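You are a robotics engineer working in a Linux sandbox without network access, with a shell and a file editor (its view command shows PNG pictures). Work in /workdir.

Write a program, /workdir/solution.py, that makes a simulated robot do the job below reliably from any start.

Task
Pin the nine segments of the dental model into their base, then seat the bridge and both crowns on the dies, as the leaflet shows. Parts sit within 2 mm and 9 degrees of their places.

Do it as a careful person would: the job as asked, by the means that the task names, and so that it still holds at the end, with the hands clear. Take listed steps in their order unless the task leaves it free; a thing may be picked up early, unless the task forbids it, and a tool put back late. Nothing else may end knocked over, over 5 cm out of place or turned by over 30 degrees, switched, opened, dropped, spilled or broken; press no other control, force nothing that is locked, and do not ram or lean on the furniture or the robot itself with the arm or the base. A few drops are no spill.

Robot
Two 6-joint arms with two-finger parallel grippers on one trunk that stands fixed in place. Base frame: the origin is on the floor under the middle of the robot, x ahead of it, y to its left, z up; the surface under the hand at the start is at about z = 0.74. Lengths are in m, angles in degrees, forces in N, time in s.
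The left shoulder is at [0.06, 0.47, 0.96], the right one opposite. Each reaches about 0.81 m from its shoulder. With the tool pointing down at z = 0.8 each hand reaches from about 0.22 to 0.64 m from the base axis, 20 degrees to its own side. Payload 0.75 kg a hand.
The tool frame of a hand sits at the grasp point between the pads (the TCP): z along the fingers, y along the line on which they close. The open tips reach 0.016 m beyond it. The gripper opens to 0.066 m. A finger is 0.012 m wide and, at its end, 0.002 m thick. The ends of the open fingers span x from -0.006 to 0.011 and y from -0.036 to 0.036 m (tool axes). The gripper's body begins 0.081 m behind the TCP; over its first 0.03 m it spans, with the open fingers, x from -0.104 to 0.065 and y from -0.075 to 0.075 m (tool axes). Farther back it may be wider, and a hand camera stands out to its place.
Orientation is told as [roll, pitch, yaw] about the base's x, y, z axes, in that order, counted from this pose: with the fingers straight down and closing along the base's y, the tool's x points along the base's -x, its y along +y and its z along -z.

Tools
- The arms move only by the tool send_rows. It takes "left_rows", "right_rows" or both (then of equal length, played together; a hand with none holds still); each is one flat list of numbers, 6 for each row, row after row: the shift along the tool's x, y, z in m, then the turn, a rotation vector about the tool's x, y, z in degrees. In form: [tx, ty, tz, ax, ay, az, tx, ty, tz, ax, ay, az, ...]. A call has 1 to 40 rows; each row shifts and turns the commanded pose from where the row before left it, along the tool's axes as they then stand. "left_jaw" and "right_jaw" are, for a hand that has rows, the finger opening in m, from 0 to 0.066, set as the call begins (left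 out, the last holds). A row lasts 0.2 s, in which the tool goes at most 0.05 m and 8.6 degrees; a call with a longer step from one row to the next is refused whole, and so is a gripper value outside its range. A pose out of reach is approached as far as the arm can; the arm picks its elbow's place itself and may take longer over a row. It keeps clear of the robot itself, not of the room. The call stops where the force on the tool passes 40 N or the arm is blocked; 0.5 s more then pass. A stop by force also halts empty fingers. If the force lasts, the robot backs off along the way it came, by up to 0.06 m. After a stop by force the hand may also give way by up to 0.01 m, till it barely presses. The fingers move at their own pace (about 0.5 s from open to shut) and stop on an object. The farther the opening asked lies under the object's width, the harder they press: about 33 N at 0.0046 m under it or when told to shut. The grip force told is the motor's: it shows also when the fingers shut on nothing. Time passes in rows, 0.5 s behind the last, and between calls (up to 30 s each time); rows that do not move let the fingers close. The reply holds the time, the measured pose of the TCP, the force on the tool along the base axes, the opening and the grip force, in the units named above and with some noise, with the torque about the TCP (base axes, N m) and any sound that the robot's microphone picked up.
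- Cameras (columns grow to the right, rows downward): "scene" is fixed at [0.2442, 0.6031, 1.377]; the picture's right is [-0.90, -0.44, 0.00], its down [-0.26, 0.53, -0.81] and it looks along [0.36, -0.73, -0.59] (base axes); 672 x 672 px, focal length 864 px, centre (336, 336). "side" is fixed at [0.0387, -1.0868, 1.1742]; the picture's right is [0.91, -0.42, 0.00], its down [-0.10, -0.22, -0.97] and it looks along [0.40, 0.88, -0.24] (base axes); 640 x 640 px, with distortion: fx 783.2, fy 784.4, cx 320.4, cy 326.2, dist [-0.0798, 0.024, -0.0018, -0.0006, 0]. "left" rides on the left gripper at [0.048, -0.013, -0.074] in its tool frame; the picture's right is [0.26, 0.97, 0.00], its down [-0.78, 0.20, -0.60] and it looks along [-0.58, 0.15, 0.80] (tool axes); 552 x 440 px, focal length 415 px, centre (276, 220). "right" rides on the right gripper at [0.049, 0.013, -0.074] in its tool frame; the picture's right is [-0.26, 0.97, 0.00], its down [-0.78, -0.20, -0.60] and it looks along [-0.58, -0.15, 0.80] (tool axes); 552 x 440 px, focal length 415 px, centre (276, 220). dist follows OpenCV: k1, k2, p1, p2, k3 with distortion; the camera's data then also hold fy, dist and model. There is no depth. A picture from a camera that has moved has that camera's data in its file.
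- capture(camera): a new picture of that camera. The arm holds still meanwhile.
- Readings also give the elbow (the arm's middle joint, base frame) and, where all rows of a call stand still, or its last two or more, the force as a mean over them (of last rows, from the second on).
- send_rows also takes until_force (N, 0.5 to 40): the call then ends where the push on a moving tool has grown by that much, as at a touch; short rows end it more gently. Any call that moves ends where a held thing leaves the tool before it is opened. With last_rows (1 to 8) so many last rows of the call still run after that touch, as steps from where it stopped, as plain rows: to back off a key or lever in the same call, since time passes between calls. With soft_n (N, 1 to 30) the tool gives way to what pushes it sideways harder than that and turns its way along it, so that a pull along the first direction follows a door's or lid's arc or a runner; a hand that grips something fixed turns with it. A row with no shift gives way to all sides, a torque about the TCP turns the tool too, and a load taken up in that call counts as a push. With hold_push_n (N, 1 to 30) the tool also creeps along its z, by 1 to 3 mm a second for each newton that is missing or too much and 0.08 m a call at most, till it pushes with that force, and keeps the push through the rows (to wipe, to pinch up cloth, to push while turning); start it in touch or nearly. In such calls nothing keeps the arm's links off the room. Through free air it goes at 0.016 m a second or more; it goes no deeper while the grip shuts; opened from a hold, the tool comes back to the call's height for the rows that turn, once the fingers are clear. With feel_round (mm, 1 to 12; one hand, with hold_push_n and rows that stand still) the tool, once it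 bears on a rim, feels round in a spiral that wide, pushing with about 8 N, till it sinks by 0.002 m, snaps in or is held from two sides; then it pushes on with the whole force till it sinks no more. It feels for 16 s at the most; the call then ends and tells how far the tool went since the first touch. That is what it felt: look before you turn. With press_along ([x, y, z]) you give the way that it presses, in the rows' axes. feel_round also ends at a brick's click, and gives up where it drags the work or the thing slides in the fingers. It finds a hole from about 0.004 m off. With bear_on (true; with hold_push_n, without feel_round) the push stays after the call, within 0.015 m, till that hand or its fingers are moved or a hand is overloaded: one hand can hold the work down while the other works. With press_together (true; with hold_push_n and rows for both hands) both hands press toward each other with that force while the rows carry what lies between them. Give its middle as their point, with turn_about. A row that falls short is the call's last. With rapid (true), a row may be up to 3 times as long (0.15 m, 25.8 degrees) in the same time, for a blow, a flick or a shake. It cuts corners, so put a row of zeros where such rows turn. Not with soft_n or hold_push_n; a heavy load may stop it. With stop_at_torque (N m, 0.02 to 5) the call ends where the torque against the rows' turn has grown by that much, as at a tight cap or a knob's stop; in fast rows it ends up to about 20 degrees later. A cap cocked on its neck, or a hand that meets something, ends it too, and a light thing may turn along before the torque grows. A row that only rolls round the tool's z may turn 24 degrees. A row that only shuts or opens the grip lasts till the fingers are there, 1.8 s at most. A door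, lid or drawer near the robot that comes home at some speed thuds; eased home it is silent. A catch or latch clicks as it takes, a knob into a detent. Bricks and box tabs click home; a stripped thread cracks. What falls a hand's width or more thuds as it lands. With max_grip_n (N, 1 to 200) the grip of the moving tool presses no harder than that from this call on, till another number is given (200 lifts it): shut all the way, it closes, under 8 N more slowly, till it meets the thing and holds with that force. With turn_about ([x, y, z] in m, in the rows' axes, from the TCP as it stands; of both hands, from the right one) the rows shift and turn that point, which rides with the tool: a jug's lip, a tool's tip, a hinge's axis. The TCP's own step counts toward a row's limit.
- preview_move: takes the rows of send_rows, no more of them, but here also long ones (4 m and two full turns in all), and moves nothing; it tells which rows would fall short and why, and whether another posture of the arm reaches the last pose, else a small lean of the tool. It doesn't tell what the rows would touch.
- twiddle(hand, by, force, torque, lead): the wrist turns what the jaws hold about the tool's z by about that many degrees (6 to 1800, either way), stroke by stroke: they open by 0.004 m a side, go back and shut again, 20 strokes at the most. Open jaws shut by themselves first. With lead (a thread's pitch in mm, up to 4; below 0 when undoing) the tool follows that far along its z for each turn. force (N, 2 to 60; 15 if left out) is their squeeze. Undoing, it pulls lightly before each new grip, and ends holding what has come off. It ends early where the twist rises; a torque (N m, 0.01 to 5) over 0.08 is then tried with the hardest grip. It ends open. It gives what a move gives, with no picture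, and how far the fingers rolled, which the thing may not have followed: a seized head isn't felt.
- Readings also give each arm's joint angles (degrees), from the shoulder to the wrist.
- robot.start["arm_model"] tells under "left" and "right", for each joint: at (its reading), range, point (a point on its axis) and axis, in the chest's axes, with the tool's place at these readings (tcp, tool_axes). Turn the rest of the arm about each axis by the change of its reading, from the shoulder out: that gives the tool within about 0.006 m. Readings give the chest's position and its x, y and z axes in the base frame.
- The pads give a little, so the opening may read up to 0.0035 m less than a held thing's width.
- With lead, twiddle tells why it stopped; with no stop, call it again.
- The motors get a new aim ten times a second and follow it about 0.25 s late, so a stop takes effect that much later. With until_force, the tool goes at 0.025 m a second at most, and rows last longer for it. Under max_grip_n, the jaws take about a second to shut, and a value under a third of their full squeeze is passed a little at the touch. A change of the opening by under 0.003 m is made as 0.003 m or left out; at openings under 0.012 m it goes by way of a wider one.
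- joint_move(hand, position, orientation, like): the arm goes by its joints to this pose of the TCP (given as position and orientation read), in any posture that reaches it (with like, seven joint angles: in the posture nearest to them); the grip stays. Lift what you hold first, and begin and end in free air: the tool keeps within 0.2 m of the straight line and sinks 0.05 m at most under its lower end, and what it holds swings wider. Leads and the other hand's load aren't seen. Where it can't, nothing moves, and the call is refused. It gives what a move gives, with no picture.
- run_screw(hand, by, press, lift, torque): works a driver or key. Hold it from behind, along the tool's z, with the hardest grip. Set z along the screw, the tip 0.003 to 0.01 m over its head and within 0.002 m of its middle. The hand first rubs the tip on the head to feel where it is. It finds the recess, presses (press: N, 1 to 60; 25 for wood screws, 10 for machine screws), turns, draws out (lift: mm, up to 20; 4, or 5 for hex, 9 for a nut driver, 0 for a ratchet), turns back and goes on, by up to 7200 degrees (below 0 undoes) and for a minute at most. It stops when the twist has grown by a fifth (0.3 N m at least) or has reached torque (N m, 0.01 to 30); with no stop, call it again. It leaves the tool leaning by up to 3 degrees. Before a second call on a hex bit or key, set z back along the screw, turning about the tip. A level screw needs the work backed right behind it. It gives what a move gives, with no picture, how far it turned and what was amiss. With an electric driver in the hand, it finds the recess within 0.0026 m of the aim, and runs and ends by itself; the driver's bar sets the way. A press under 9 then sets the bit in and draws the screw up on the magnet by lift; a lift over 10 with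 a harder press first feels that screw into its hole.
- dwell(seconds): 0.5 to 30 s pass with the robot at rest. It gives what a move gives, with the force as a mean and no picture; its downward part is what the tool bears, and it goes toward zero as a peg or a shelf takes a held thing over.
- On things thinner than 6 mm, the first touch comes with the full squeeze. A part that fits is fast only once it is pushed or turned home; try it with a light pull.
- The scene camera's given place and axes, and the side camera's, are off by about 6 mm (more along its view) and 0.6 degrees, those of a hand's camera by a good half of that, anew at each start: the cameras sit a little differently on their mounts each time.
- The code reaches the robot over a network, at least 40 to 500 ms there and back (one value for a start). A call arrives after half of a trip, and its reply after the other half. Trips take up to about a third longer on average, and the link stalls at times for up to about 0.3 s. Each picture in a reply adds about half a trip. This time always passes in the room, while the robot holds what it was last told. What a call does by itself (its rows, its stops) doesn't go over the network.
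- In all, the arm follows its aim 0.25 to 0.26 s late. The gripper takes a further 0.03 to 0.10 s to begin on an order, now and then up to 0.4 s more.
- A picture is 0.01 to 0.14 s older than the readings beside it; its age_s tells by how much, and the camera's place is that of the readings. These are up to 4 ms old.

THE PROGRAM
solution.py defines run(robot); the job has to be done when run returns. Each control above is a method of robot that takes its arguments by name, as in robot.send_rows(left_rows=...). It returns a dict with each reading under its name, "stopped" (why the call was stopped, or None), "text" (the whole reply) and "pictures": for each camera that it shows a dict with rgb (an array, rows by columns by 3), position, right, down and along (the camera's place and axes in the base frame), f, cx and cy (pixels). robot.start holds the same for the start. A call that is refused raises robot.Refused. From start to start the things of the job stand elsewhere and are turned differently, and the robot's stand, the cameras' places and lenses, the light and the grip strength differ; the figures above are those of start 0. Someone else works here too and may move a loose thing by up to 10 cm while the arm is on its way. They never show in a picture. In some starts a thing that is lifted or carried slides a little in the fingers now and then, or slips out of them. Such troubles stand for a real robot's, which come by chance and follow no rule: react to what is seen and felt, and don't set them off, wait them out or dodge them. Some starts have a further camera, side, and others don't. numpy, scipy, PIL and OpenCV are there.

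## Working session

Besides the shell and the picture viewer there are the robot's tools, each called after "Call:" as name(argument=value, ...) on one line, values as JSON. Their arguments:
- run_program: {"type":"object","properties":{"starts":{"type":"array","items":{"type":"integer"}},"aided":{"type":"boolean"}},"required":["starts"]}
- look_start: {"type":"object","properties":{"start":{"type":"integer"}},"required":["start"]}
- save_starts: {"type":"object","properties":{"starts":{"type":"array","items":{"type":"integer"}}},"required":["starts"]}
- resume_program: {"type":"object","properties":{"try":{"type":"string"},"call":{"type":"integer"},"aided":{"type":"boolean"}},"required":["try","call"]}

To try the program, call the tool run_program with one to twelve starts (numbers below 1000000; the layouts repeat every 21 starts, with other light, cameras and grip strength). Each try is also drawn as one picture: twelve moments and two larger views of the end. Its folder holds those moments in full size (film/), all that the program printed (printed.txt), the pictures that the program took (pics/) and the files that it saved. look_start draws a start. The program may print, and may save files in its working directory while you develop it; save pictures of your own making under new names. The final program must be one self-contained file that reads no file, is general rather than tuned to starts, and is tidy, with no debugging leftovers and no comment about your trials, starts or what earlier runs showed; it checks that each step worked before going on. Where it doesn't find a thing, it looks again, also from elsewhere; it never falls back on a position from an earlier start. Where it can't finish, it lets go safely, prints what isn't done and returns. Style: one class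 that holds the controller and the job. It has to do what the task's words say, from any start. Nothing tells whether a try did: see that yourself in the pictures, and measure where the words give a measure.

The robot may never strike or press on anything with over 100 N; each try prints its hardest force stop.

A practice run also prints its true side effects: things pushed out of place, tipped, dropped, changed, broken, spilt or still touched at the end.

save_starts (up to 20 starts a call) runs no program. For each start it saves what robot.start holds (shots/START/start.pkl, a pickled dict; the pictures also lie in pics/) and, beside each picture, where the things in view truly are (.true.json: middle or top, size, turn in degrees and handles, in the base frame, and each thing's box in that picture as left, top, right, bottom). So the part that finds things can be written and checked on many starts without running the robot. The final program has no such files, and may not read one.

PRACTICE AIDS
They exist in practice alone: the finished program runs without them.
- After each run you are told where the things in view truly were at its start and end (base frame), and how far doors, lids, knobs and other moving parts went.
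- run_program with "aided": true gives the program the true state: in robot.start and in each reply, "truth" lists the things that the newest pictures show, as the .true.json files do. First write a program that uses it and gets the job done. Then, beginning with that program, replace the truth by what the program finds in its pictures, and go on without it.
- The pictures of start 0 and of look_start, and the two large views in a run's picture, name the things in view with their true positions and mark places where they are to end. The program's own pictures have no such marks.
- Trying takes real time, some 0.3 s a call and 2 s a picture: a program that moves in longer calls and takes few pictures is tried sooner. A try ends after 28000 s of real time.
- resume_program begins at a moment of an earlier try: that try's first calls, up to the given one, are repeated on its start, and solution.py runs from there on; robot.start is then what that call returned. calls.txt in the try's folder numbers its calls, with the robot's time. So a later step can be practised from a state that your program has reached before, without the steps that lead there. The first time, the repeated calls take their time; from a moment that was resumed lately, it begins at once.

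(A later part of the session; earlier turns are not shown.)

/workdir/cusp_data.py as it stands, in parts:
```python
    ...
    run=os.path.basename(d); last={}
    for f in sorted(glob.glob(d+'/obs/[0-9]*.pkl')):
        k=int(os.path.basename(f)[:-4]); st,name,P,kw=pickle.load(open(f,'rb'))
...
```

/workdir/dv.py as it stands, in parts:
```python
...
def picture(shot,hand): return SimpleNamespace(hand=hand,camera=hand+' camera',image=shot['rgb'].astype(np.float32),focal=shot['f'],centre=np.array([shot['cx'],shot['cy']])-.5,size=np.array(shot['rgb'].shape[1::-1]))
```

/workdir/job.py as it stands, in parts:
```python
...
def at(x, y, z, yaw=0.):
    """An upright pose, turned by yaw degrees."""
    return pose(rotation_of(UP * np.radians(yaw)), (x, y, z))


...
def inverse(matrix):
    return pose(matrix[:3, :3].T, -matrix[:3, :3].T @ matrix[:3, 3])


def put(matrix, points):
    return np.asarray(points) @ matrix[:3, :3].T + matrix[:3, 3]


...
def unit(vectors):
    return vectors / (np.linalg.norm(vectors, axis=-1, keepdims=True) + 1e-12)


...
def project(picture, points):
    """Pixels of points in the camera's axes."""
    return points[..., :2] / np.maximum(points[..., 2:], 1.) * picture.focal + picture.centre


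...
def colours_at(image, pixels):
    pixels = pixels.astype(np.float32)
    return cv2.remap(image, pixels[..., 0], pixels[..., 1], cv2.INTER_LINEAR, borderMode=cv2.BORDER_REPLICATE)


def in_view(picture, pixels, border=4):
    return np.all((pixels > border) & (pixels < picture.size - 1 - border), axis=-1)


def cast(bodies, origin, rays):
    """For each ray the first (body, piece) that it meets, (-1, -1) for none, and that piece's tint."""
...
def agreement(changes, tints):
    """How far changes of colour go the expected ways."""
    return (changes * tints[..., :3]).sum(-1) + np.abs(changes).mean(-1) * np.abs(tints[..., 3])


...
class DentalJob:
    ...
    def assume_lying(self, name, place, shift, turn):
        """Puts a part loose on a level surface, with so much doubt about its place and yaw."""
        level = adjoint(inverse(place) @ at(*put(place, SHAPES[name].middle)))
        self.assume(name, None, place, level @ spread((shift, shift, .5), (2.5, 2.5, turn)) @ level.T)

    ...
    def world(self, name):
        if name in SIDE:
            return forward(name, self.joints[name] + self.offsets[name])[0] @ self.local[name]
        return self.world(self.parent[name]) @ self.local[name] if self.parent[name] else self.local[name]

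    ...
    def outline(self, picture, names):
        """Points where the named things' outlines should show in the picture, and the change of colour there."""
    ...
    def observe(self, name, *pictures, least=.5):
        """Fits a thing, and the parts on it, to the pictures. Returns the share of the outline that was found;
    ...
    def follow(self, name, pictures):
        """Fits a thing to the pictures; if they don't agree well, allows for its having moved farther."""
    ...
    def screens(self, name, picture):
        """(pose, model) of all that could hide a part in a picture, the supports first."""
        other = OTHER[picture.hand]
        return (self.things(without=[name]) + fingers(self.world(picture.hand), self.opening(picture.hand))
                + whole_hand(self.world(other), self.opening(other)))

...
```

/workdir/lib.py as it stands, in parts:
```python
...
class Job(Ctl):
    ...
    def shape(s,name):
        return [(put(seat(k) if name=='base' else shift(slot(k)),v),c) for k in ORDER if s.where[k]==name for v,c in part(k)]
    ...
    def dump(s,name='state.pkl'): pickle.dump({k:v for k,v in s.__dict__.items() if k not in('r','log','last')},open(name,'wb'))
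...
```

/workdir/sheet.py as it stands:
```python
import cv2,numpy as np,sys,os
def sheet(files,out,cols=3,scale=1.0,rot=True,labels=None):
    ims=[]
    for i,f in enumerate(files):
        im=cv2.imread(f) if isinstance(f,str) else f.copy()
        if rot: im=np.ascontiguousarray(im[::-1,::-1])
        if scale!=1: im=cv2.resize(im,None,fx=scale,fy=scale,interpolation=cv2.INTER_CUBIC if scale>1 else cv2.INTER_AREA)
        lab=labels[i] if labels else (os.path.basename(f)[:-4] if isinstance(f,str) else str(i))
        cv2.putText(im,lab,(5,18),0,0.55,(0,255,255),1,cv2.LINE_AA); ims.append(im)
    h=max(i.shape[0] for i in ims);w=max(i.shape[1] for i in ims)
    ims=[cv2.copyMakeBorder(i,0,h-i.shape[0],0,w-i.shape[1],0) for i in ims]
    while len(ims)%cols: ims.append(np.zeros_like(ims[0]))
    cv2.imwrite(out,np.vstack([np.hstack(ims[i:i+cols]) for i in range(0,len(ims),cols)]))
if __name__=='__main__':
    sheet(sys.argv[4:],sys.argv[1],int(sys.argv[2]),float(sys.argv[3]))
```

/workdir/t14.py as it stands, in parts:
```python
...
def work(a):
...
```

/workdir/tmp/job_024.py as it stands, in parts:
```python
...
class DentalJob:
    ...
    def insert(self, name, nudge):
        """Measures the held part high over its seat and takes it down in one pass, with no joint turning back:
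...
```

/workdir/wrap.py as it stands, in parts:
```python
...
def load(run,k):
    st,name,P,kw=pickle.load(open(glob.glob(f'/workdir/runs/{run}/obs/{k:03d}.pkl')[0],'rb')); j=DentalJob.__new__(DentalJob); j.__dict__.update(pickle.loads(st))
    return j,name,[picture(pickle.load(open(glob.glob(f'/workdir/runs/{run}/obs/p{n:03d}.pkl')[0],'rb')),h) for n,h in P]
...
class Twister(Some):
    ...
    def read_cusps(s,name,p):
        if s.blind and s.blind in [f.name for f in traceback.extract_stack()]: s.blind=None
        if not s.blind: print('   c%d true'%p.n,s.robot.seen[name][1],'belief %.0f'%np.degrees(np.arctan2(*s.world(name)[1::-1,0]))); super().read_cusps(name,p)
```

```bash
cd /workdir && for d in runs/062_*; do echo "--- $d"; sed -n '/^== gold/,$p' $d/full.txt | grep -a "twist\|cusps\| true \|Trying\|SEATED\|##\|carry\|!!" | sed 's/^ *//; s/np.float64//g' | awk '/^c[0-9]+ true/{printf "%s t%s b%s ",$1,$3,$5; next} /^cusps hidden/{printf "HID(%.2f %.2f)| ",$3,$4; next} /^cusps/{printf "r%s(%.2f)| ",$2,$3; next} /^SEATED/{printf "SEATED\n"; next} /^carry/{printf "carry%.0f ",$2; next} {printf "<%s> ", substr($0,1,70)}'; echo; done | cut -c1-1500
```

```text
--- runs/062_start127
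c321 t-114.0 b-135 r20(0.81)| carry2 c332 t-167.0 b-167 r2(0.81)| c344 t-168.0 b-168 r1(0.66)| c361 t-168.0 b-168 r0(0.54)| c369 t-168.0 b-168 r0(0.89)| SEATED
<## end gold crown 369 (array([546.,  -5., 803.]), -168.0)> <## twist white crown is_seated -23> carry3 c439 t-153.0 b-175 r22(0.88)| SEATED
c448 t-153.0 b-153 r-1(0.55)| SEATED
c449 t-153.0 b-153 r0(0.55)| c471 t-153.0 b-152 r-1(0.65)| carry2 c482 t-180.0 b-175 r-6(0.24)| c491 t179.0 b-175 r-9(0.02)| c499 t179.0 b-175 r-4(0.01)| c502 t180.0 b-176 r-45(0.04)| c510 t180.0 b-176 r-4(0.71)| SEATED
<## end white crown 510 (array([558.,  -3., 803.]), 180.0)> 
--- runs/062_start128
carry2 c339 t-174.0 b-167 r-7(0.53)| c344 t-173.0 b-174 r2(0.48)| c353 t-166.0 b-167 r0(0.45)| c366 t-167.0 b-168 r1(0.43)| c374 t-167.0 b-168 r1(0.87)| SEATED
<## end gold crown 374 (array([546.,  -5., 803.]), -167.0)> <## twist white crown is_seated -30> carry2 c436 t-146.0 b-175 HID(0.68 0.00)| SEATED
<## end white crown 436 (array([558.,  -3., 803.]), -146.0)> 
--- runs/062_start129
<## turning tile 301> <## moved 313 white crown (array([ 581., -279.,  750.]), -106.0) -> [ 5> <## moved 313 silver bridge (array([ 594., -236.,  750.]), -16.0) -> [ > <## moved 313 tile (array([ 594., -236.,  743.]), -106.0) -> [ 589. -24> <## moved 314 white crown (array([ 572., -283.,  750.]), -111.0) -> [ 5> <## moved 314 silver bridge (array([ 589., -241.,  750.]), -21.0) -> [ > <## moved 314 tile (array([ 589., -241.,  743.]), -111.0) -> [ 582. -24> <## moved 315 white crown (array([ 562., -286.,  750.]), -116.0) -> [ 5> <## moved 315 silver bridge (array([ 582., -246.,  750.]), -26.0) -> [ > <## moved 315 tile (array([ 582., -246.,  743.]), -116.0) -> [ 577. -25> <## moved 316 white crown (array([ 553., -290.,  750.]), -121.0) -> [ 5> <## moved 316 silver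 bridge (array([ 577., -252.,  750.]), -31.0) -> [ > <## moved 316 tile (array([ 577., -252.,  743.]), -121.0) -> [ 571. -25> c349 t-126.0 b-98 r-27(0.90)| carry1 c360 t-168.0 b-168 r1(0.79)| c368 t-168.0 b-168 r0(0.76)| c380 t-168.0 b-168 r0(0.83)| c388 t-168.0 b-168 r-1(0.95)| SEATED
<## end gold crown 388 (array([547.,  -5., 803.]), -168.0)> <## twist white crown is_seated -29> carry2 <Trying again: the white crown is not to be seen at its seat.> carry2 <Trying again: the white crown is not to be seen at its seat.> carry0 <## laying white crown 437> <tried c456 45 12s [(np.int64(1), (38.9)), (np.int64(1), (38.9)), (np.i> <tried c460 6 1s [(np.int64(1), (38.3)), (np.int64(1), (38.0)), (None, > carry0 <## laying white crown 496> <tried c517 45 13s [(np.int64(1), (40.0)), (np.int64(1), (39.6)), (np.i> <tried c521 6 1s [(np.int64(1), (40.1)), (np.int64(1), (39.5)), (None, > carry0 <## laying white crown 566> <tried c587 45 13s [(np.int64(17), (20.1)), (np.int64(17), (18.4)), (No> <tried c591 6 1s [(np.int64(17), (14.6)), (None, (13.6)), (None, (12.3)> carry0 <## laying white crown 640> <tried c659 45 10s [(np.int64(17), (21.5)), (np.int64(17), (20.8)), (np> <tried c663 6 1s [(np.int64(17), (20.6)), (np.int64(17), (20.3)), (None> carry0 <## laying white crown 685> <tried c703 45 12s [(None, (21.1)), (None, (21.1)), (None, (21.1)), (No> <tried c707 6 1s [(None, (19.0)), (None, (18.7)), (np.int64(17), (12.4)> <Trying again: the white crown is not where it was.> <tried c726 45 12s [(None, (17.7)), (None, (17.7)), (None, (17.7)), (No> <tried c729 6 1s [(np.int64(17), (15.3)), (None, (15.1)), (None, (14.9)> <Trying again: the white crown is not where it was.> <tried c748 45 11s [(None, (17.6)), (None, (17.3)), (None, (17.3)), (No> <tried c751 6 1s [(None, (15.5)),
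--- runs/062_start130
carry2 c409 t-142.0 b-169 r26(0.88)| SEATED
c418 t-142.0 b-143 r0(0.91)| SEATED
c419 t-142.0 b-143 r0(0.83)| c447 t-142.0 b-142 r0(0.70)| carry2 c453 t-168.0 b-168 r1(0.75)| c461 t-169.0 b-168 r0(0.67)| c469 t-169.0 b-168 r-2(0.65)| c477 t-169.0 b-168 r-2(0.87)| SEATED
<## end gold crown 477 (array([546.,  -5., 803.]), -169.0)> <## twist white crown grasp 16> <## turning tile 484> <## moved 496 silver bridge (array([ 627., -218.,  750.]), -10.0) -> [ > <## moved 496 tile (array([ 626., -218.,  743.]), -100.0) -> [ 620. -21> <## moved 497 silver bridge (array([ 621., -217.,  750.]), -15.0) -> [ > <## moved 497 tile (array([ 620., -217.,  743.]), -105.0) -> [ 615. -21> <## moved 498 silver bridge (array([ 615., -217.,  750.]), -19.0) -> [ > <## moved 498 tile (array([ 615., -216.,  743.]), -109.0) -> [ 609. -21> <## moved 499 silver bridge (array([ 609., -216.,  750.]), -24.0) -> [ > <## moved 499 tile (array([ 609., -216.,  743.]), -114.0) -> [ 604. -21> c530 t-120.0 b-104 r-12(0.15)| carry3 c540 t168.0 b-175 r-16(0.74)| c554 t-176.0 b-176 r1(0.47)| c574 t-176.0 b-175 r0(0.53)| c577 t-175.0 b-175 r1(0.51)| SEATED
<## end white crown 585 (array([557.,  -3., 803.]), -175.0)> 
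--- runs/062_start131
carry2 c340 t159.0 b-167 r-32(0.66)| c350 t-171.0 b-167 r-1(0.79)| c360 t-171.0 b-167 r-2(0.77)| c368 t-171.0 b-167 r-4(0.93)| SEATED
<## end gold crown 368 (array([546.,  -5., 803.]), -171.0)> <## twist white crown is_seated -20> <Trying again: the fingers get no hold on the white crown.> carry2 c511 t-157.0 b-176 HID(0.75 0.00)| SEATED
<## end white crown 511 (array([557.,  -3., 803.]), -157.0)> 
--- runs/062_start132
carry2 c324 t-150.0 b-168 r19(0.74)| c327 t-150.0 b-149 r0(0.75)| c332 t-150.0 b-149 r1(0.77)| c341 t-169.0 b-168 r1(0.67)| c353 t-169.0 b-168 r0(0.65)| c361 t-170.0 b-168 r-2(0.93)| SEATED
<## end gold crown 361 (array([547.,  -5., 803.]), -170.0)> <## twist white crown enter -21> carry4 c413 t-156.0 b-176 r19(0.78)| c416 t-156.0 b-157 r0(0.79)| c420 t-156.0 b-157 r0(0.68)| c437 t-176.0 b-176 r0(0.57)| c447 t-176.0 b-176 r1(0.41)| c450 t-176.0 b-176 r0(0.57)| c458 t-175.0 b-176 r0(0.60)| SEATED
<## end white crown 458 (array([557.,  -3., 803.]), -175.0)> 
--- runs/062_start133
<## turning tile 315> <## moved 329 white crown (array([ 593., -299.,  750.]), -85.0) -> [ 58> <## moved 329 silver bridge (array([ 589., -254.,  750.]), 5.0) -> [ 58> <## moved 329 tile (array([ 589., -254.,  743.]), -85.0) -> [ 583. -254> <## moved 330 white crown (array([ 583., -299.,  750.]), -90.0) -> [ 57> <## moved 330 silver bridge (array([ 583., -254.,  750.]), 0.0) -> [ 57> <## moved 330 tile (array([ 583., -254.,  743.]), -90.0) -> [ 577. -253> <## moved 331 white crown (array([ 573., -298.,  750.]), -95.0) -> [ 56> <## moved 331 silver bridge (array([ 578., -253.,  750.]), -5.0) -> [ 5> <## moved 331 tile (array([ 577., -253.,  743.]), -95.0) -> [ 572. -253> <## moved 332 white crown (array([ 564., -297.,  750.]), -100.0) -> [ 5> <## moved 332 silver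 bridge (array([ 572., -253.,  750.]), -10.0) -> [ > <## moved 332 tile (array([ 572., -253.,  743.]), -100.0) -> [ 567. -25> carry2 c393 t171.0 b-168 r-21(0.69)| c409 t-168.0 b-168 r-3(0.56)| c417 t-168.0 b-169 r1(0.93)| SEATED
<## end gold crown 417 (array([546.,  -5., 803.]), -168.0)> <## twist white crown is_seated -10> carry2 c491 t-165.0 b-175 r10(0.87)| SEATED
c502 t-165.0 b-165 r1(0.81)| SEATED
c503 t-165.0 b-165 r-1(0.60)| c540 t-166.0 b-166 r-1(0.42)| carry2 c547 t-176.0 b-176 r-2(0.47)| c555 t-176.0 b-175 r0(0.50)| c587 t-176.0 b-176 r-2(0.51)| c590 t-176.0 b-176 r-2(0.48)| c598 t-176.0 b-175 r-1(0.83)| SEATED
<## end white crown 598 (array([557.,  -3., 803.]), -176.0)> 
--- runs/062_start134
c327 t-86.0 b-100 r14(0.85)| carry2 c338 t-168.0 b-168 r1(0.86)| c350 t-168.0 b-168 r0(0.82)| c358 t-169.0 b-168 r1(0.76)| c366 t-169.0 b-168 r-1(0.95)| SEATED
<## end gold crown 366 (array([546.,  -5., 803.]), -169.0)> <## twist white crown is_seated -20> carry2 c443 t-158.0 b-175 r17(0.95)| SEATED
c453 t-158.0 b-158 r2(0.89)| SEATED
c454 t-158.0 b-158 r0(0.76)| <Trying again: the white crown is not where it was.> c476 t-159.0 b-158 r-2(0.85)| SEATED
c477 t-159.0 b-158 r-2(0.82)| c505 t-160.0 b-157 r-2(0.59)| carry3 c510 t-178.0 b-175 r-2(0.71)| c518 t-179.0 b-176 r-2(0.71)| c526 t-179.0 b-176 r-3(0.69)| c529 t-179.0 b-176 r-3(0.65)| c537 t-178.0 b-176 r0(0.62)| SEATED
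<## end white crown 537 (array([557.,  -3., 803.]), -178.0)> 
```

```bash
cd /workdir
sed -n '/^== white/,$p' runs/062_start129/full.txt | grep -av "^    m[0-9]" | cut -c1-170 | head -60
```

```text
== white call 388 t 385.7
  o111 c394r tile 0.94/318 [ 0.2  2.  -0.2] [ 0.1 -0.   0.1] 0.2s
   shown white 1.00/38
   cost 1.669234028872351
   plan right 1.669234028872351 None 10.10115741618906 [np.float64(60.0), np.float64(35.0)] [np.float64(39.0), np.float64(35.0)]
  o112 c402r tile 0.84/307 [-0.7  0.2 -0.1] [ 0.1  0.1 -0.1] 0.2s
   shown white 0.92/73
  o113 c405r tile 0.80/332 [-0.2 -0.4 -0.1] [-0.1 -0.1  0.1] 0.2s
   shown white 0.83/74
  o114 c415r tile 0.80/334 [-0.1  0.4  0. ] [ 0.  -0.  -0.1] 0.2s
   shown white 0.82/76
   grip miss [-0.12  0.33 -0.37]
   width 10.0 10.10115741618906 0
  o115 c420r white 0.70/54 [0.2 0.7 0.2] [-0.2  0.2  0.1] 0.2s
   carry 1.7146921141937823 inf
  o116 c429l base 0.85/325 [ 0.4  0.1 -0.3] [-0.  0.  0.] 0.3s
  o117 c428r base 0.84/111 [ 0.1  0.5 -0.5] [ 0.  -0.1  0.1] 0.2s
  o118 c428r+429l white FAIL 0.13/65 [0. 0. 0.] [0. 0. 0.] 0.3s
  o119 c428r+429l white FAIL 0.16/63 [0. 0. 0.] [0. 0. 0.] 0.3s
  o120 c428r+429l white FAIL 0.16/62 [0. 0. 0.] [0. 0. 0.] 0.3s
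Trying again: the white crown is not to be seen at its seat.
  o121 c430r white FAIL 0.22/32 [0. 0. 0.] [0. 0. 0.] 0.3s
  o122 c430r white FAIL 0.21/36 [0. 0. 0.] [0. 0. 0.] 0.3s
  o123 c430r white FAIL 0.20/38 [0. 0. 0.] [0. 0. 0.] 0.3s
  o124 c430r white FAIL 0.12/44 [0. 0. 0.] [0. 0. 0.] 0.3s
  o125 c430r white FAIL 0.17/62 [0. 0. 0.] [0. 0. 0.] 0.3s
  o126 c430r white FAIL 0.25/43 [0. 0. 0.] [0. 0. 0.] 0.3s
  o127 c430r white FAIL 0.09/45 [0. 0. 0.] [0. 0. 0.] 0.3s
   carry 1.7182911198509465 inf
  o128 c436l base 0.86/331 [ 0.  -0.  -0.1] [-0.1  0.  -0. ] 0.4s
  o129 c435r base 0.90/88 [ 0.3  0.1 -0.2] [ 0. -0.  0.] 0.2s
  o130 c435r+436l white FAIL 0.29/63 [0. 0. 0.] [0. 0. 0.] 0.4s
  o131 c435r+436l white FAIL 0.29/63 [0. 0. 0.] [0. 0. 0.] 0.3s
  o132 c435r+436l white FAIL 0.30/63 [0. 0. 0.] [0. 0. 0.] 0.4s
Trying again: the white crown is not to be seen at its seat.
  o133 c437r white FAIL 0.18/42 [0. 0. 0.] [0. 0. 0.] 0.3s
  o134 c437r white FAIL 0.24/43 [0. 0. 0.] [0. 0. 0.] 0.3s
  o135 c437r white FAIL 0.32/41 [0. 0. 0.] [0. 0. 0.] 0.3s
  o136 c437r white 0.45/41 [-5.9 -4.6  2.6] [-11.3  -2.9  -5.3] 0.3s
  o137 c437r white FAIL 0.30/26 [0. 0. 0.] [0. 0. 0.] 0.2s
  o138 c437r white 0.47/38 [-5.8 -4.7  1.7] [ 7.5 -6.4 -4.8] 0.3s
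  o139 c437r white FAIL 0.15/36 [0. 0. 0.] [0. 0. 0.] 0.3s
   carry inf inf
  ## laying white crown 437
   lay 3.1956783631276773 None [ 420.   -420.    743.88] -11.765653550274623
   tried c456 45 12s [(np.int64(1), np.float64(38.9)), (np.int64(1), np.float64(38.9)), (np.int64(1), np.float64(38.7)), (np.int64(1), np.float64(38.4))] [ 411. -416.  74
   tried c460 6 1s [(np.int64(1), np.float64(38.3)), (np.int64(1), np.float64(38.0)), (None, np.float64(22.4)), (None, np.float64(22.2))] [ 412. -416.  744.] true (array(
  o140 c460r white 0.98/62 [-0.2 -0.1 -0.2] [-0.3 -0.5  0. ] 0.2s
   cost 32.10661746923129
   plan right 32.10661746923129 1 10.023995249750469 [np.float64(-145.0), np.float64(-32.0)] [np.float64(-176.0), np.float64(145.0)]
  o141 c467r white 0.87/102 [0.4 0.8 0.8] [-0.   0.6 -0.3] 0.2s
   shown white 0.87/102
  o142 c470r white 0.69/114 [0.3 0.3 0. ] [0.4 0.1 0.2] 0.2s
  o143 c470r white 0.68/114 [ 0.3  0.3 -0. ] [0.5 0.1 0.4] 0.4s
  o144 c470r white 0.69/114 [0.3 0.3 0. ] [0.5 0.1 0.9] 0.5s
   shown white 0.69/114
  o145 c476r white 0.73/115 [-0.2 -0.1 -0.1] [ 0.2 -0.1 -0. ] 0.2s
   shown white 0.73/115
   grip miss [ 0.43  0.65 -0.72]
  o146 c481r white 0.71/115 [ 0.2  0.2 -0.1] [0.2 0.1 0. ] 0.2s
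```

```bash
cd /workdir && python3 - <<'E'
import cv2,sys,pickle,numpy as np
sys.path.insert(0,'.')
from sheet import sheet
d='runs/062_start129/obs/'
ims=[];labs=[]
for n in (420,428,429,435,436,437):
    im=pickle.load(open(d+'p%03d.pkl'%n,'rb'))['rgb'][...,::-1]; x,y=(283,162); h=70
    ims.append(cv2.resize(im[y-h:y+h,x-h:x+h],None,fx=3,fy=3,interpolation=cv2.INTER_CUBIC)); labs.append(str(n))
sheet(ims,'tmp/a.png',3,1,labels=labs)
E
```

```text
(no output)
```

View /workdir/tmp/a.png

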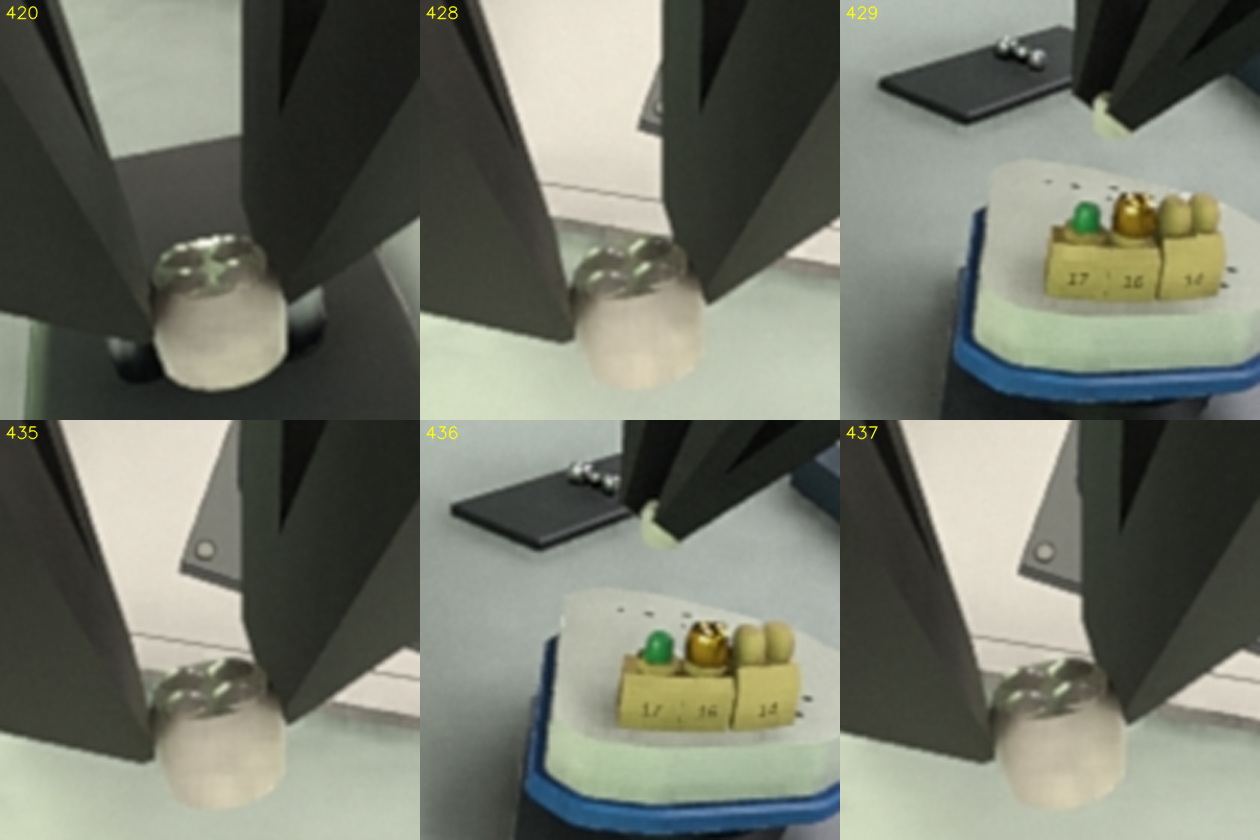

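```bash
cd /workdir && grep -a -B3 "Trying again: the white\|Trying again: the gold" runs/05[4-9]*/full.txt runs/06[02]*/full.txt | grep -av "^--\|    m[0-9]" | sed 's/runs.//;s/.full.txt//' | cut -c1-110 | awk '/Trying/{print prev " => " $0} {prev=$0}' | sed 's/\[.*\]//; s/Trying again: the//' | cut -c1-150 | head -70; python3 - <<'E'
from wrap import *
for k in (118,121,130,133):
    j,name,P=load('062_start129',k); j.read_cusps(name,P[0])
E
```

```text
054_start36-  o305 c1042l gold FAIL 0.00/0  0.1s => 054_start36: gold crown is not to be seen at its seat.
055_start101-   at seat  => 055_start101: gold crown does not go in.
055_start101-   at seat  => 055_start101: gold crown does not go in.
055_start101-   at seat  => 055_start101: gold crown does not go in.
055_start103-   shown white 0.34/71 => 055_start103: white crown is not where it was.
055_start103-   shown white 0.33/72 => 055_start103: white crown is not where it was.
055_start103-  o378 c1572r white FAIL 0.08/59  0.4s => 055_start103: white crown is not where it was.
055_start103-  o382 c1600r white FAIL 0.09/71  0.4s => 055_start103: white crown is not where it was.
055_start103-   shown white 0.34/69 => 055_start103: white crown is not where it was.
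055_start103-  o390 c1649r white FAIL 0.06/58  0.4s => 055_start103: white crown is not where it was.
055_start103-  o394 c1678r white FAIL 0.06/71  0.5s => 055_start103: white crown is not where it was.
055_start103-  o398 c1703r white FAIL 0.27/70  0.3s => 055_start103: white crown is not where it was.
057_start117-   shown white 0.24/77 => 057_start117: white crown is not where it was.
057_start117-  o525 c2009r white FAIL 0.08/75  0.4s => 057_start117: white crown is not where it was.
057_start117-   shown white 0.22/76 => 057_start117: white crown is not where it was.
057_start117-  o533 c2055r white FAIL 0.15/77  0.5s => 057_start117: white crown is not where it was.
057_start117-   shown white 0.20/77 => 057_start117: white crown is not where it was.
057_start117-  o544 c2108r white FAIL 0.06/65  0.4s => 057_start117: white crown is not where it was.
057_start117-  o548 c2130r white FAIL 0.18/77  0.5s => 057_start117: white crown is not where it was.
057_start119-  o351 c1472l white 0.38/32  0.2s => 057_start119: white crown is not to be seen at its seat.
057_start119-   tried c1600 45 8s [(np.int64(17), np.float64(-5.7)), (np.int64(17), np.float64(-7.8)), (np.int => 057_start119: white crown is nowhere
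058_start29-  o293 c965l gold FAIL 0.00/0  0.0s => 058_start29: gold crown is not to be seen at its seat.
058_start29-   shown white 0.00/56 => 058_start29: white crown is not where it was.
059_start122-   tried c1203 45 7s [(np.int64(17), np.float64(-14.0)), (None, np.float64(-15.7)), (np.int64(17) => 059_start122: white crown is nowhere
059_start122-   tried c1436 45 11s [(None, np.float64(-2.8)), (None, np.float64(-3.1)), (np.int64(17), np.floa => 059_start122: white crown is nowhere
060_start123-   odd  0.019877927 => 060_start123: white crown is nowhere to be seen.
060_start123-   odd  0.01585053 => 060_start123: white crown is nowhere to be seen.
060_start123-   tried c1123 6 1s [(np.int64(17), np.float64(-2.0)), (np.int64(17), np.float64(-3.3)), (np.int6 => 060_start123: white crown is nowhere
062_start129-  o120 c428r+429l white FAIL 0.16/62  0.3s => 062_start129: white crown is not to be seen at its seat.
062_start129-  o132 c435r+436l white FAIL 0.30/63  0.4s => 062_start129: white crown is not to be seen at its seat.
062_start129-  o202 c715r white FAIL 0.04/74  0.4s => 062_start129: white crown is not where it was.
062_start129-  o206 c737r white FAIL 0.00/75  0.4s => 062_start129: white crown is not where it was.
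062_start129-  o210 c760r white FAIL 0.05/75  0.5s => 062_start129: white crown is not where it was.
062_start129-  o214 c783r white FAIL 0.18/75  0.5s => 062_start129: white crown is not where it was.
062_start129-  o218 c806r white FAIL 0.06/75  0.4s => 062_start129: white crown is not where it was.
062_start129-  o222 c828r white FAIL 0.06/74  0.4s => 062_start129: white crown is not where it was.
062_start129-  o226 c851r white FAIL 0.09/75  0.5s => 062_start129: white crown is not where it was.
062_start134-   shown white 0.06/50 => 062_start134: white crown is not where it was.
   cusps 28 0.68801576 -0.09592243
   cusps 28 0.67465883 -0.11255499
   cusps 28 0.6105938 -0.09440384
   cusps 28 0.62981457 -0.094352566
```

```bash
cd /workdir && cat > tmp/vw.py <<'E'
import sys; sys.path.insert(0,'/workdir')
from wrap import *
from sheet import sheet
ims=[];labs=[]
for a in sys.argv[1:]:
    run,k=a.split(':'); run=os.path.basename(glob.glob('runs/'+run.replace('_','_start'))[0]); j,name,P=load(run,int(k)); p=P[0]; name='white crown'
    V=inverse(j.world(p.camera))@j.world(name); c=project(p,put(V,(0,0,4))); h=50; x,y=np.clip(c.astype(int),h,p.size-h)
    im=cv2.resize(p.image[y-h:y+h,x-h:x+h,::-1].astype(np.uint8),None,fx=3,fy=3,interpolation=cv2.INTER_CUBIC)
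    for u,v in j.outline(p,[name]).pixels[::3]: cv2.circle(im,(int((u-x+h+.5)*3),int((v-y+h+.5)*3)),1,(0,0,255),-1)
    ims.append(im); labs.append(a)
sheet(ims,'tmp/a.png',4,1,labels=labs)
E
python3 tmp/vw.py 055_103:378 055_103:390 055_103:398 057_117:525 057_117:544 057_117:548 062_129:202 062_129:206 062_129:214 062_129:118 062_129:130 062_129:115; grep -a -B6 "Trying again: the white" runs/062_start134/full.txt | cut -c1-150
```

```text
    m461 r [-0.7  0.3 -1. ] 0.3
    m462 r [0.9 0.5 2.1] 0.2
  o136 c463r base 0.43/242 [ 0.  -0.1 -0.2] [-0.1  0.2 -0. ] 0.3s
  o137 c463r base 0.46/242 [-0.2 -0.1 -0.1] [-0.2  0.2  0.1] 0.5s
  o138 c463r base 0.46/242 [-0.2 -0.1 -0.1] [-0.2  0.2  0.1] 0.6s
   shown white 0.06/50
Trying again: the white crown is not where it was.
```

View /workdir/tmp/a.png

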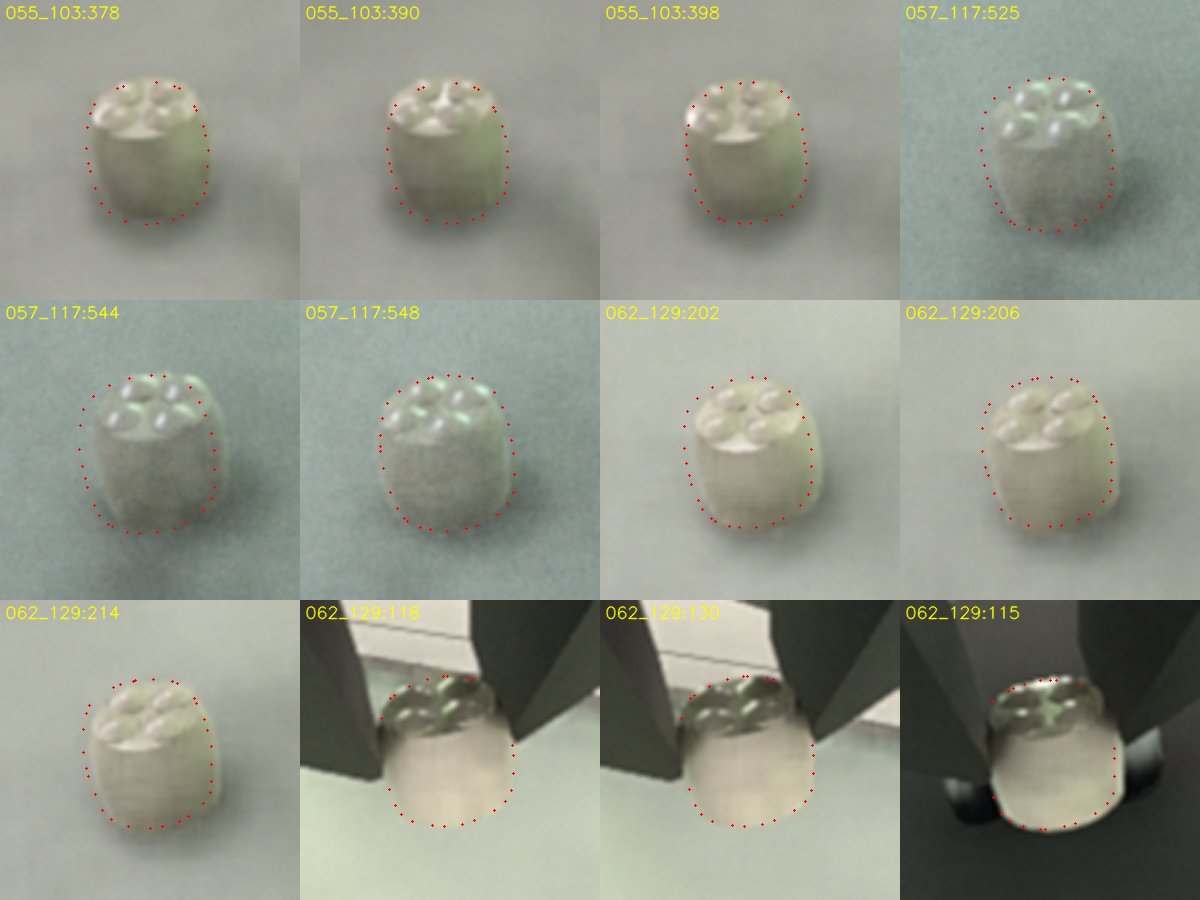

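```bash
cd /workdir && cat > faint.py <<'E'
from wrap import *
import job
from sheet import sheet
def make(gain=3.,span=3.,flat=0):
    def find_edges(picture, pixels, normals, tints, reach):
        steps = np.arange(-reach - 2, reach + 2.1, .5)
        faint = ~tints[:, :3].any(1, keepdims=True)
        runs, gains = faint * normals[:, ::-1] * [1, -1], 1 + (gain-1) * faint
        colours = np.mean([colours_at(picture.image, (pixels + runs * k)[:, None] + normals[:, None] * steps[:, None]) for k in np.linspace(-span,span,5)],0)
        inner, outer = (colours[:, :-4] + colours[:, 1:-3]) / 2, (colours[:, 3:-1] + colours[:, 4:]) / 2
        gates = np.clip(gains*agreement(np.log((inner + 10) / (outer + 10)), tints[:, None]) / .08, 0, 1)
        scores = gains*np.linalg.norm(inner - outer, axis=2) * gates / np.minimum(5 + (inner + outer).mean(2) / 25, 11)
        peaks = np.pad((scores[:, 1:-1] >= scores[:, :-2]) & (scores[:, 1:-1] > scores[:, 2:]), ((0, 0), (1, 1)))
        clear = np.tanh(scores / 2.5 / gains**flat) ** 2 * peaks
        outermost = clear * np.cumprod(1 - .8 * clear[:, ::-1], 1)[:, ::-1] / (1 - .8 * clear)
        merits = np.where(tints[:, 3:] != 0, outermost, scores) * np.exp(-.5 * (steps[2:-2] / (reach + 1)) ** 2)
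        best = np.clip(merits.argmax(1), 1, scores.shape[1] - 2)
        before, peak, after = (scores[np.arange(len(best)), best + i] for i in (-1, 0, 1))
        between = np.clip(.5 * (before - after) / np.minimum(before - 2 * peak + after, -1e-6), -1, 1)
        return steps[best + 2] + .5 * between, peak > 1
    return find_edges
if not os.path.exists('tmp/faint.pkl'):
    L=[]
    for d in sorted(glob.glob('runs/05[579]_*')+glob.glob('runs/06[02]_*')):
        seen=set()
        for f in sorted(glob.glob(d+'/obs/[0-9]*.pkl')):
            st,name,P,kw=pickle.load(open(f,'rb'))
            if name=='white crown' and tuple(P) not in seen:
                seen.add(tuple(P)); k=int(os.path.basename(f)[:3]); j,name,Ps=load(os.path.basename(d),k)
                if j.parent[name] is None and j.world(name)[2,3]<752: L.append((os.path.basename(d),k,np.linalg.norm((j.world(name)-j.world(Ps[0].camera))[:3,3]),j.world(name)[2,2],j.world(name)[2,3]))
    pickle.dump(L,open('tmp/faint.pkl','wb'))
L=pickle.load(open('tmp/faint.pkl','rb'))
def fitted(run,k,shift=None):
    j,name,P=load(run,k)
    if shift is not None: j.local[name]=at(*shift)@j.local[name]
    r=j.follow(name,P); return j,P[0],r
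def crop(j,p,name='white crown'):
    V=inverse(j.world(p.camera))@j.world(name); c=project(p,put(V,(0,0,4))); h=40; x,y=np.clip(c.astype(int),h,p.size-h)
    im=cv2.resize(p.image[y-h:y+h,x-h:x+h,::-1].astype(np.uint8),None,fx=2.5,fy=2.5,interpolation=cv2.INTER_CUBIC)
    for u,v in j.outline(p,[name]).pixels[::4]: cv2.circle(im,(int((u-x+h+.5)*2.5),int((v-y+h+.5)*2.5)),1,(0,0,255),-1)
    return im
E
python3 - <<'E'
from faint import *
import collections
print(len(L),collections.Counter((l[0],l[2]<140) for l in L))
N=[l for l in L if l[2]<140][::3]
print(len(N))
for kw in (dict(gain=1,span=0),dict(gain=2.5),dict(gain=3.5),dict(gain=3.5,flat=1)):
    job.find_edges=make(**kw); t=time.time()
    pos=np.array([fitted(*l[:2])[2] for l in N]); neg=np.array([fitted(*l[:2],shift=(0,0,0) if 0 else np.r_[18*unit(load(*l[:2])[0].world('right')[:2,2])*-1,0])[2] for l in N[::2]])
    print(kw,'pos',np.percentile(pos,[0,10,25,50,90]).round(2),'miss',(pos<.245).sum(),'neg',np.sort(neg)[::-1][:8].round(2),'%.0fs'%(time.time()-t),flush=True)
E
```

```text
157 Counter({('062_start129', np.True_): 30, ('057_start117', np.True_): 19, ('055_start103', np.True_): 14, ('062_start129', np.False_): 11, ('057_start117', np.False_): 10, ('057_start119', np.True_): 10, ('057_start120', np.True_): 10, ('055_start103', np.False_): 9, ('057_start119', np.False_): 7, ('057_start118', np.True_): 6, ('059_start123', np.True_): 4, ('060_start125', np.True_): 4, ('059_start121', np.True_): 3, ('059_start124', np.True_): 3, ('060_start122', np.True_): 3, ('060_start126', np.True_): 3, ('057_start118', np.False_): 2, ('057_start120', np.False_): 2, ('059_start121', np.False_): 1, ('059_start122', np.False_): 1, ('059_start123', np.False_): 1, ('059_start124', np.False_): 1, ('060_start122', np.False_): 1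, ('060_start125', np.False_): 1, ('060_start126', np.False_): 1})
37
{'gain': 1, 'span': 0} pos [0.   0.   0.38 0.63 0.86] miss 7 neg [0.87 0.82 0.73 0.55 0.36 0.26 0.24 0.21] 29s
{'gain': 2.5} pos [0.4  0.45 0.58 0.72 0.91] miss 0 neg [0.86 0.82 0.74 0.55 0.46 0.44 0.34 0.29] 27s
{'gain': 3.5} pos [0.33 0.46 0.59 0.73 0.92] miss 0 neg [0.82 0.74 0.59 0.54 0.47 0.42 0.41 0.37] 27s
{'gain': 3.5, 'flat': 1} pos [0.4  0.5  0.65 0.74 0.94] miss 0 neg [0.86 0.82 0.74 0.61 0.5  0.4  0.37 0.32] 30s
```

```bash
cd /workdir && python3 - <<'E'
from faint import *
job.find_edges=make(gain=1,span=0)
N=[l for l in L if l[2]<140]
base=np.array([fitted(*l[:2])[2] for l in N]); I=np.argsort(base)[:28]
job.find_edges=make(gain=2.5,flat=0)
F=[fitted(*N[i][:2]) for i in I]
sheet([crop(j,p) for j,p,r in F],'tmp/a.png',7,1,labels=['%s %.2f>%.2f'%(N[i][0][-3:],base[i],f[2]) for i,f in zip(I,F)])
rng=np.random.default_rng(0)
for kw in (dict(gain=1,span=0),dict(gain=2),dict(gain=2.5),dict(gain=3.5)):
    job.find_edges=make(**kw); S=[]
    for l in L[::2]:
        j,name,P=load(*l[:2]); p=P[0]; w=j.world(name); cam=j.world(p.camera); rng=np.random.default_rng(l[1])
        for _ in range(30):
            s=np.r_[rng.uniform(-45,45,2),0]; q=w[:3,3]+s
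            if np.linalg.norm(s)>25 and in_view(p,project(p,put(inverse(cam),q)),30) and cast(j.screens(name,p),cam[:3,3],unit(q-cam[:3,3])[None])[0][0,0]<0: break
        else: continue
        j.assume_lying(name,at(*s)@w,4,9); S.append(j.observe(name,p,least=0))
    print(kw,len(S),np.percentile(S,[50,75,90,97,100]).round(2),flush=True)
E
```

```text
{'gain': 1, 'span': 0} 79 [0.   0.01 0.2  0.26 0.37]
{'gain': 2} 79 [0.   0.06 0.22 0.38 0.47]
{'gain': 2.5} 79 [0.02 0.09 0.27 0.42 0.48]
{'gain': 3.5} 79 [0.04 0.14 0.28 0.4  0.52]
```

View /workdir/tmp/a.png

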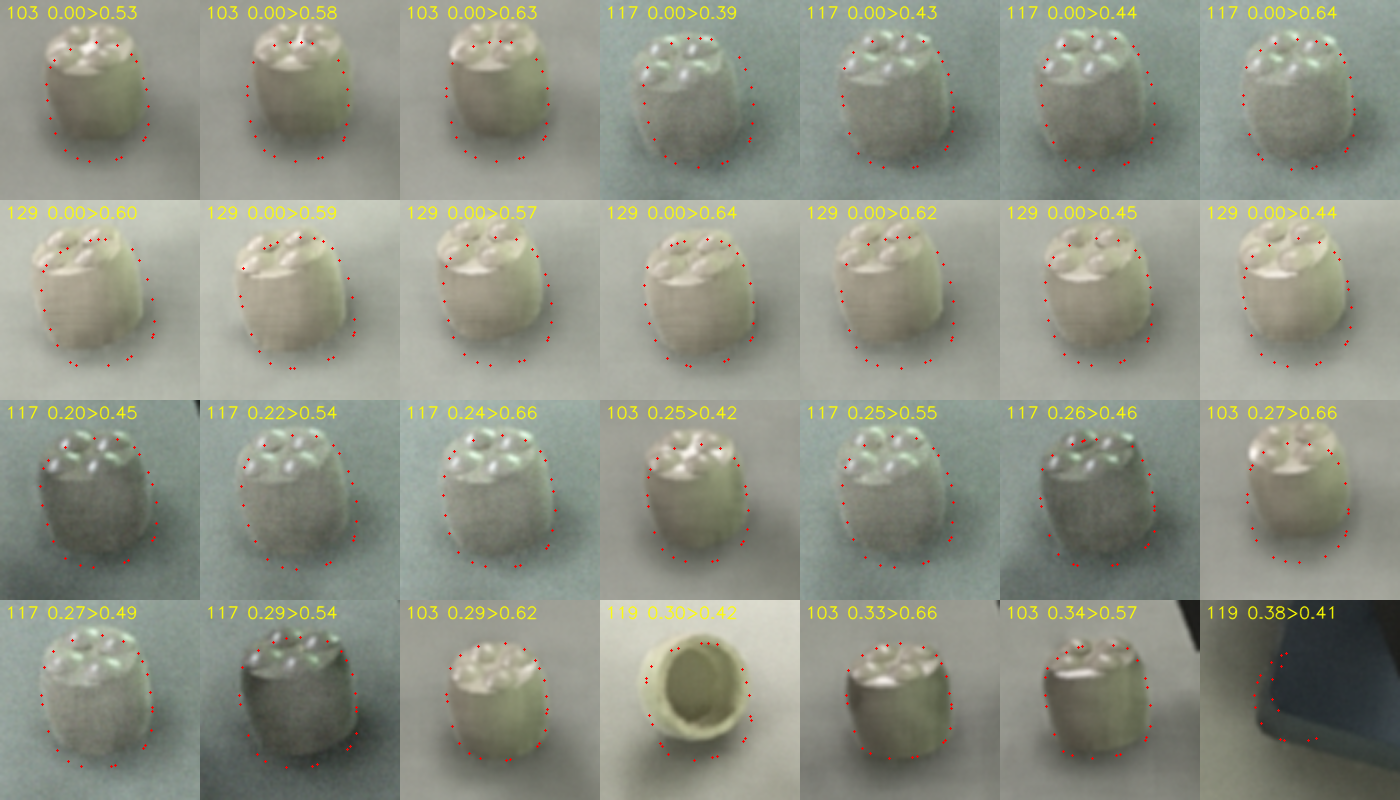

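```bash
cd /workdir && cat >> faint.py <<'E'
def sharp_fit(run,k,s1=.8,s2=2.,gain=6,shift=None):
    j,name,P=load(run,k); raw=P[0].image
    for p in P: p.image=np.clip(128+gain*(cv2.GaussianBlur(p.image,(0,0),s1)-cv2.GaussianBlur(p.image,(0,0),s2)),0,255)
    r=j.follow(name,P); P[0].sharp=P[0].image; P[0].image=raw; return j,P[0],r
E
python3 - <<'E'
from faint import *
N=[l for l in L if l[2]<140]
base=np.array([fitted(*l[:2])[2] for l in N]); I=np.argsort(base)[:27]; pickle.dump((base,I),open('tmp/fb.pkl','wb'))
F=[sharp_fit(*N[i][:2],gain=8) for i in I]
ims=[crop(j,p) for j,p,r in F]
for j,p,r in F[::4]: p.image=p.sharp; ims.append(crop(j,p))
sheet(ims,'tmp/a.png',7,1,labels=['%s %.2f>%.2f'%(N[i][0][-3:],base[i],f[2]) for i,f in zip(I,F)]+['']*9)
E
```

```text
(no output)
```

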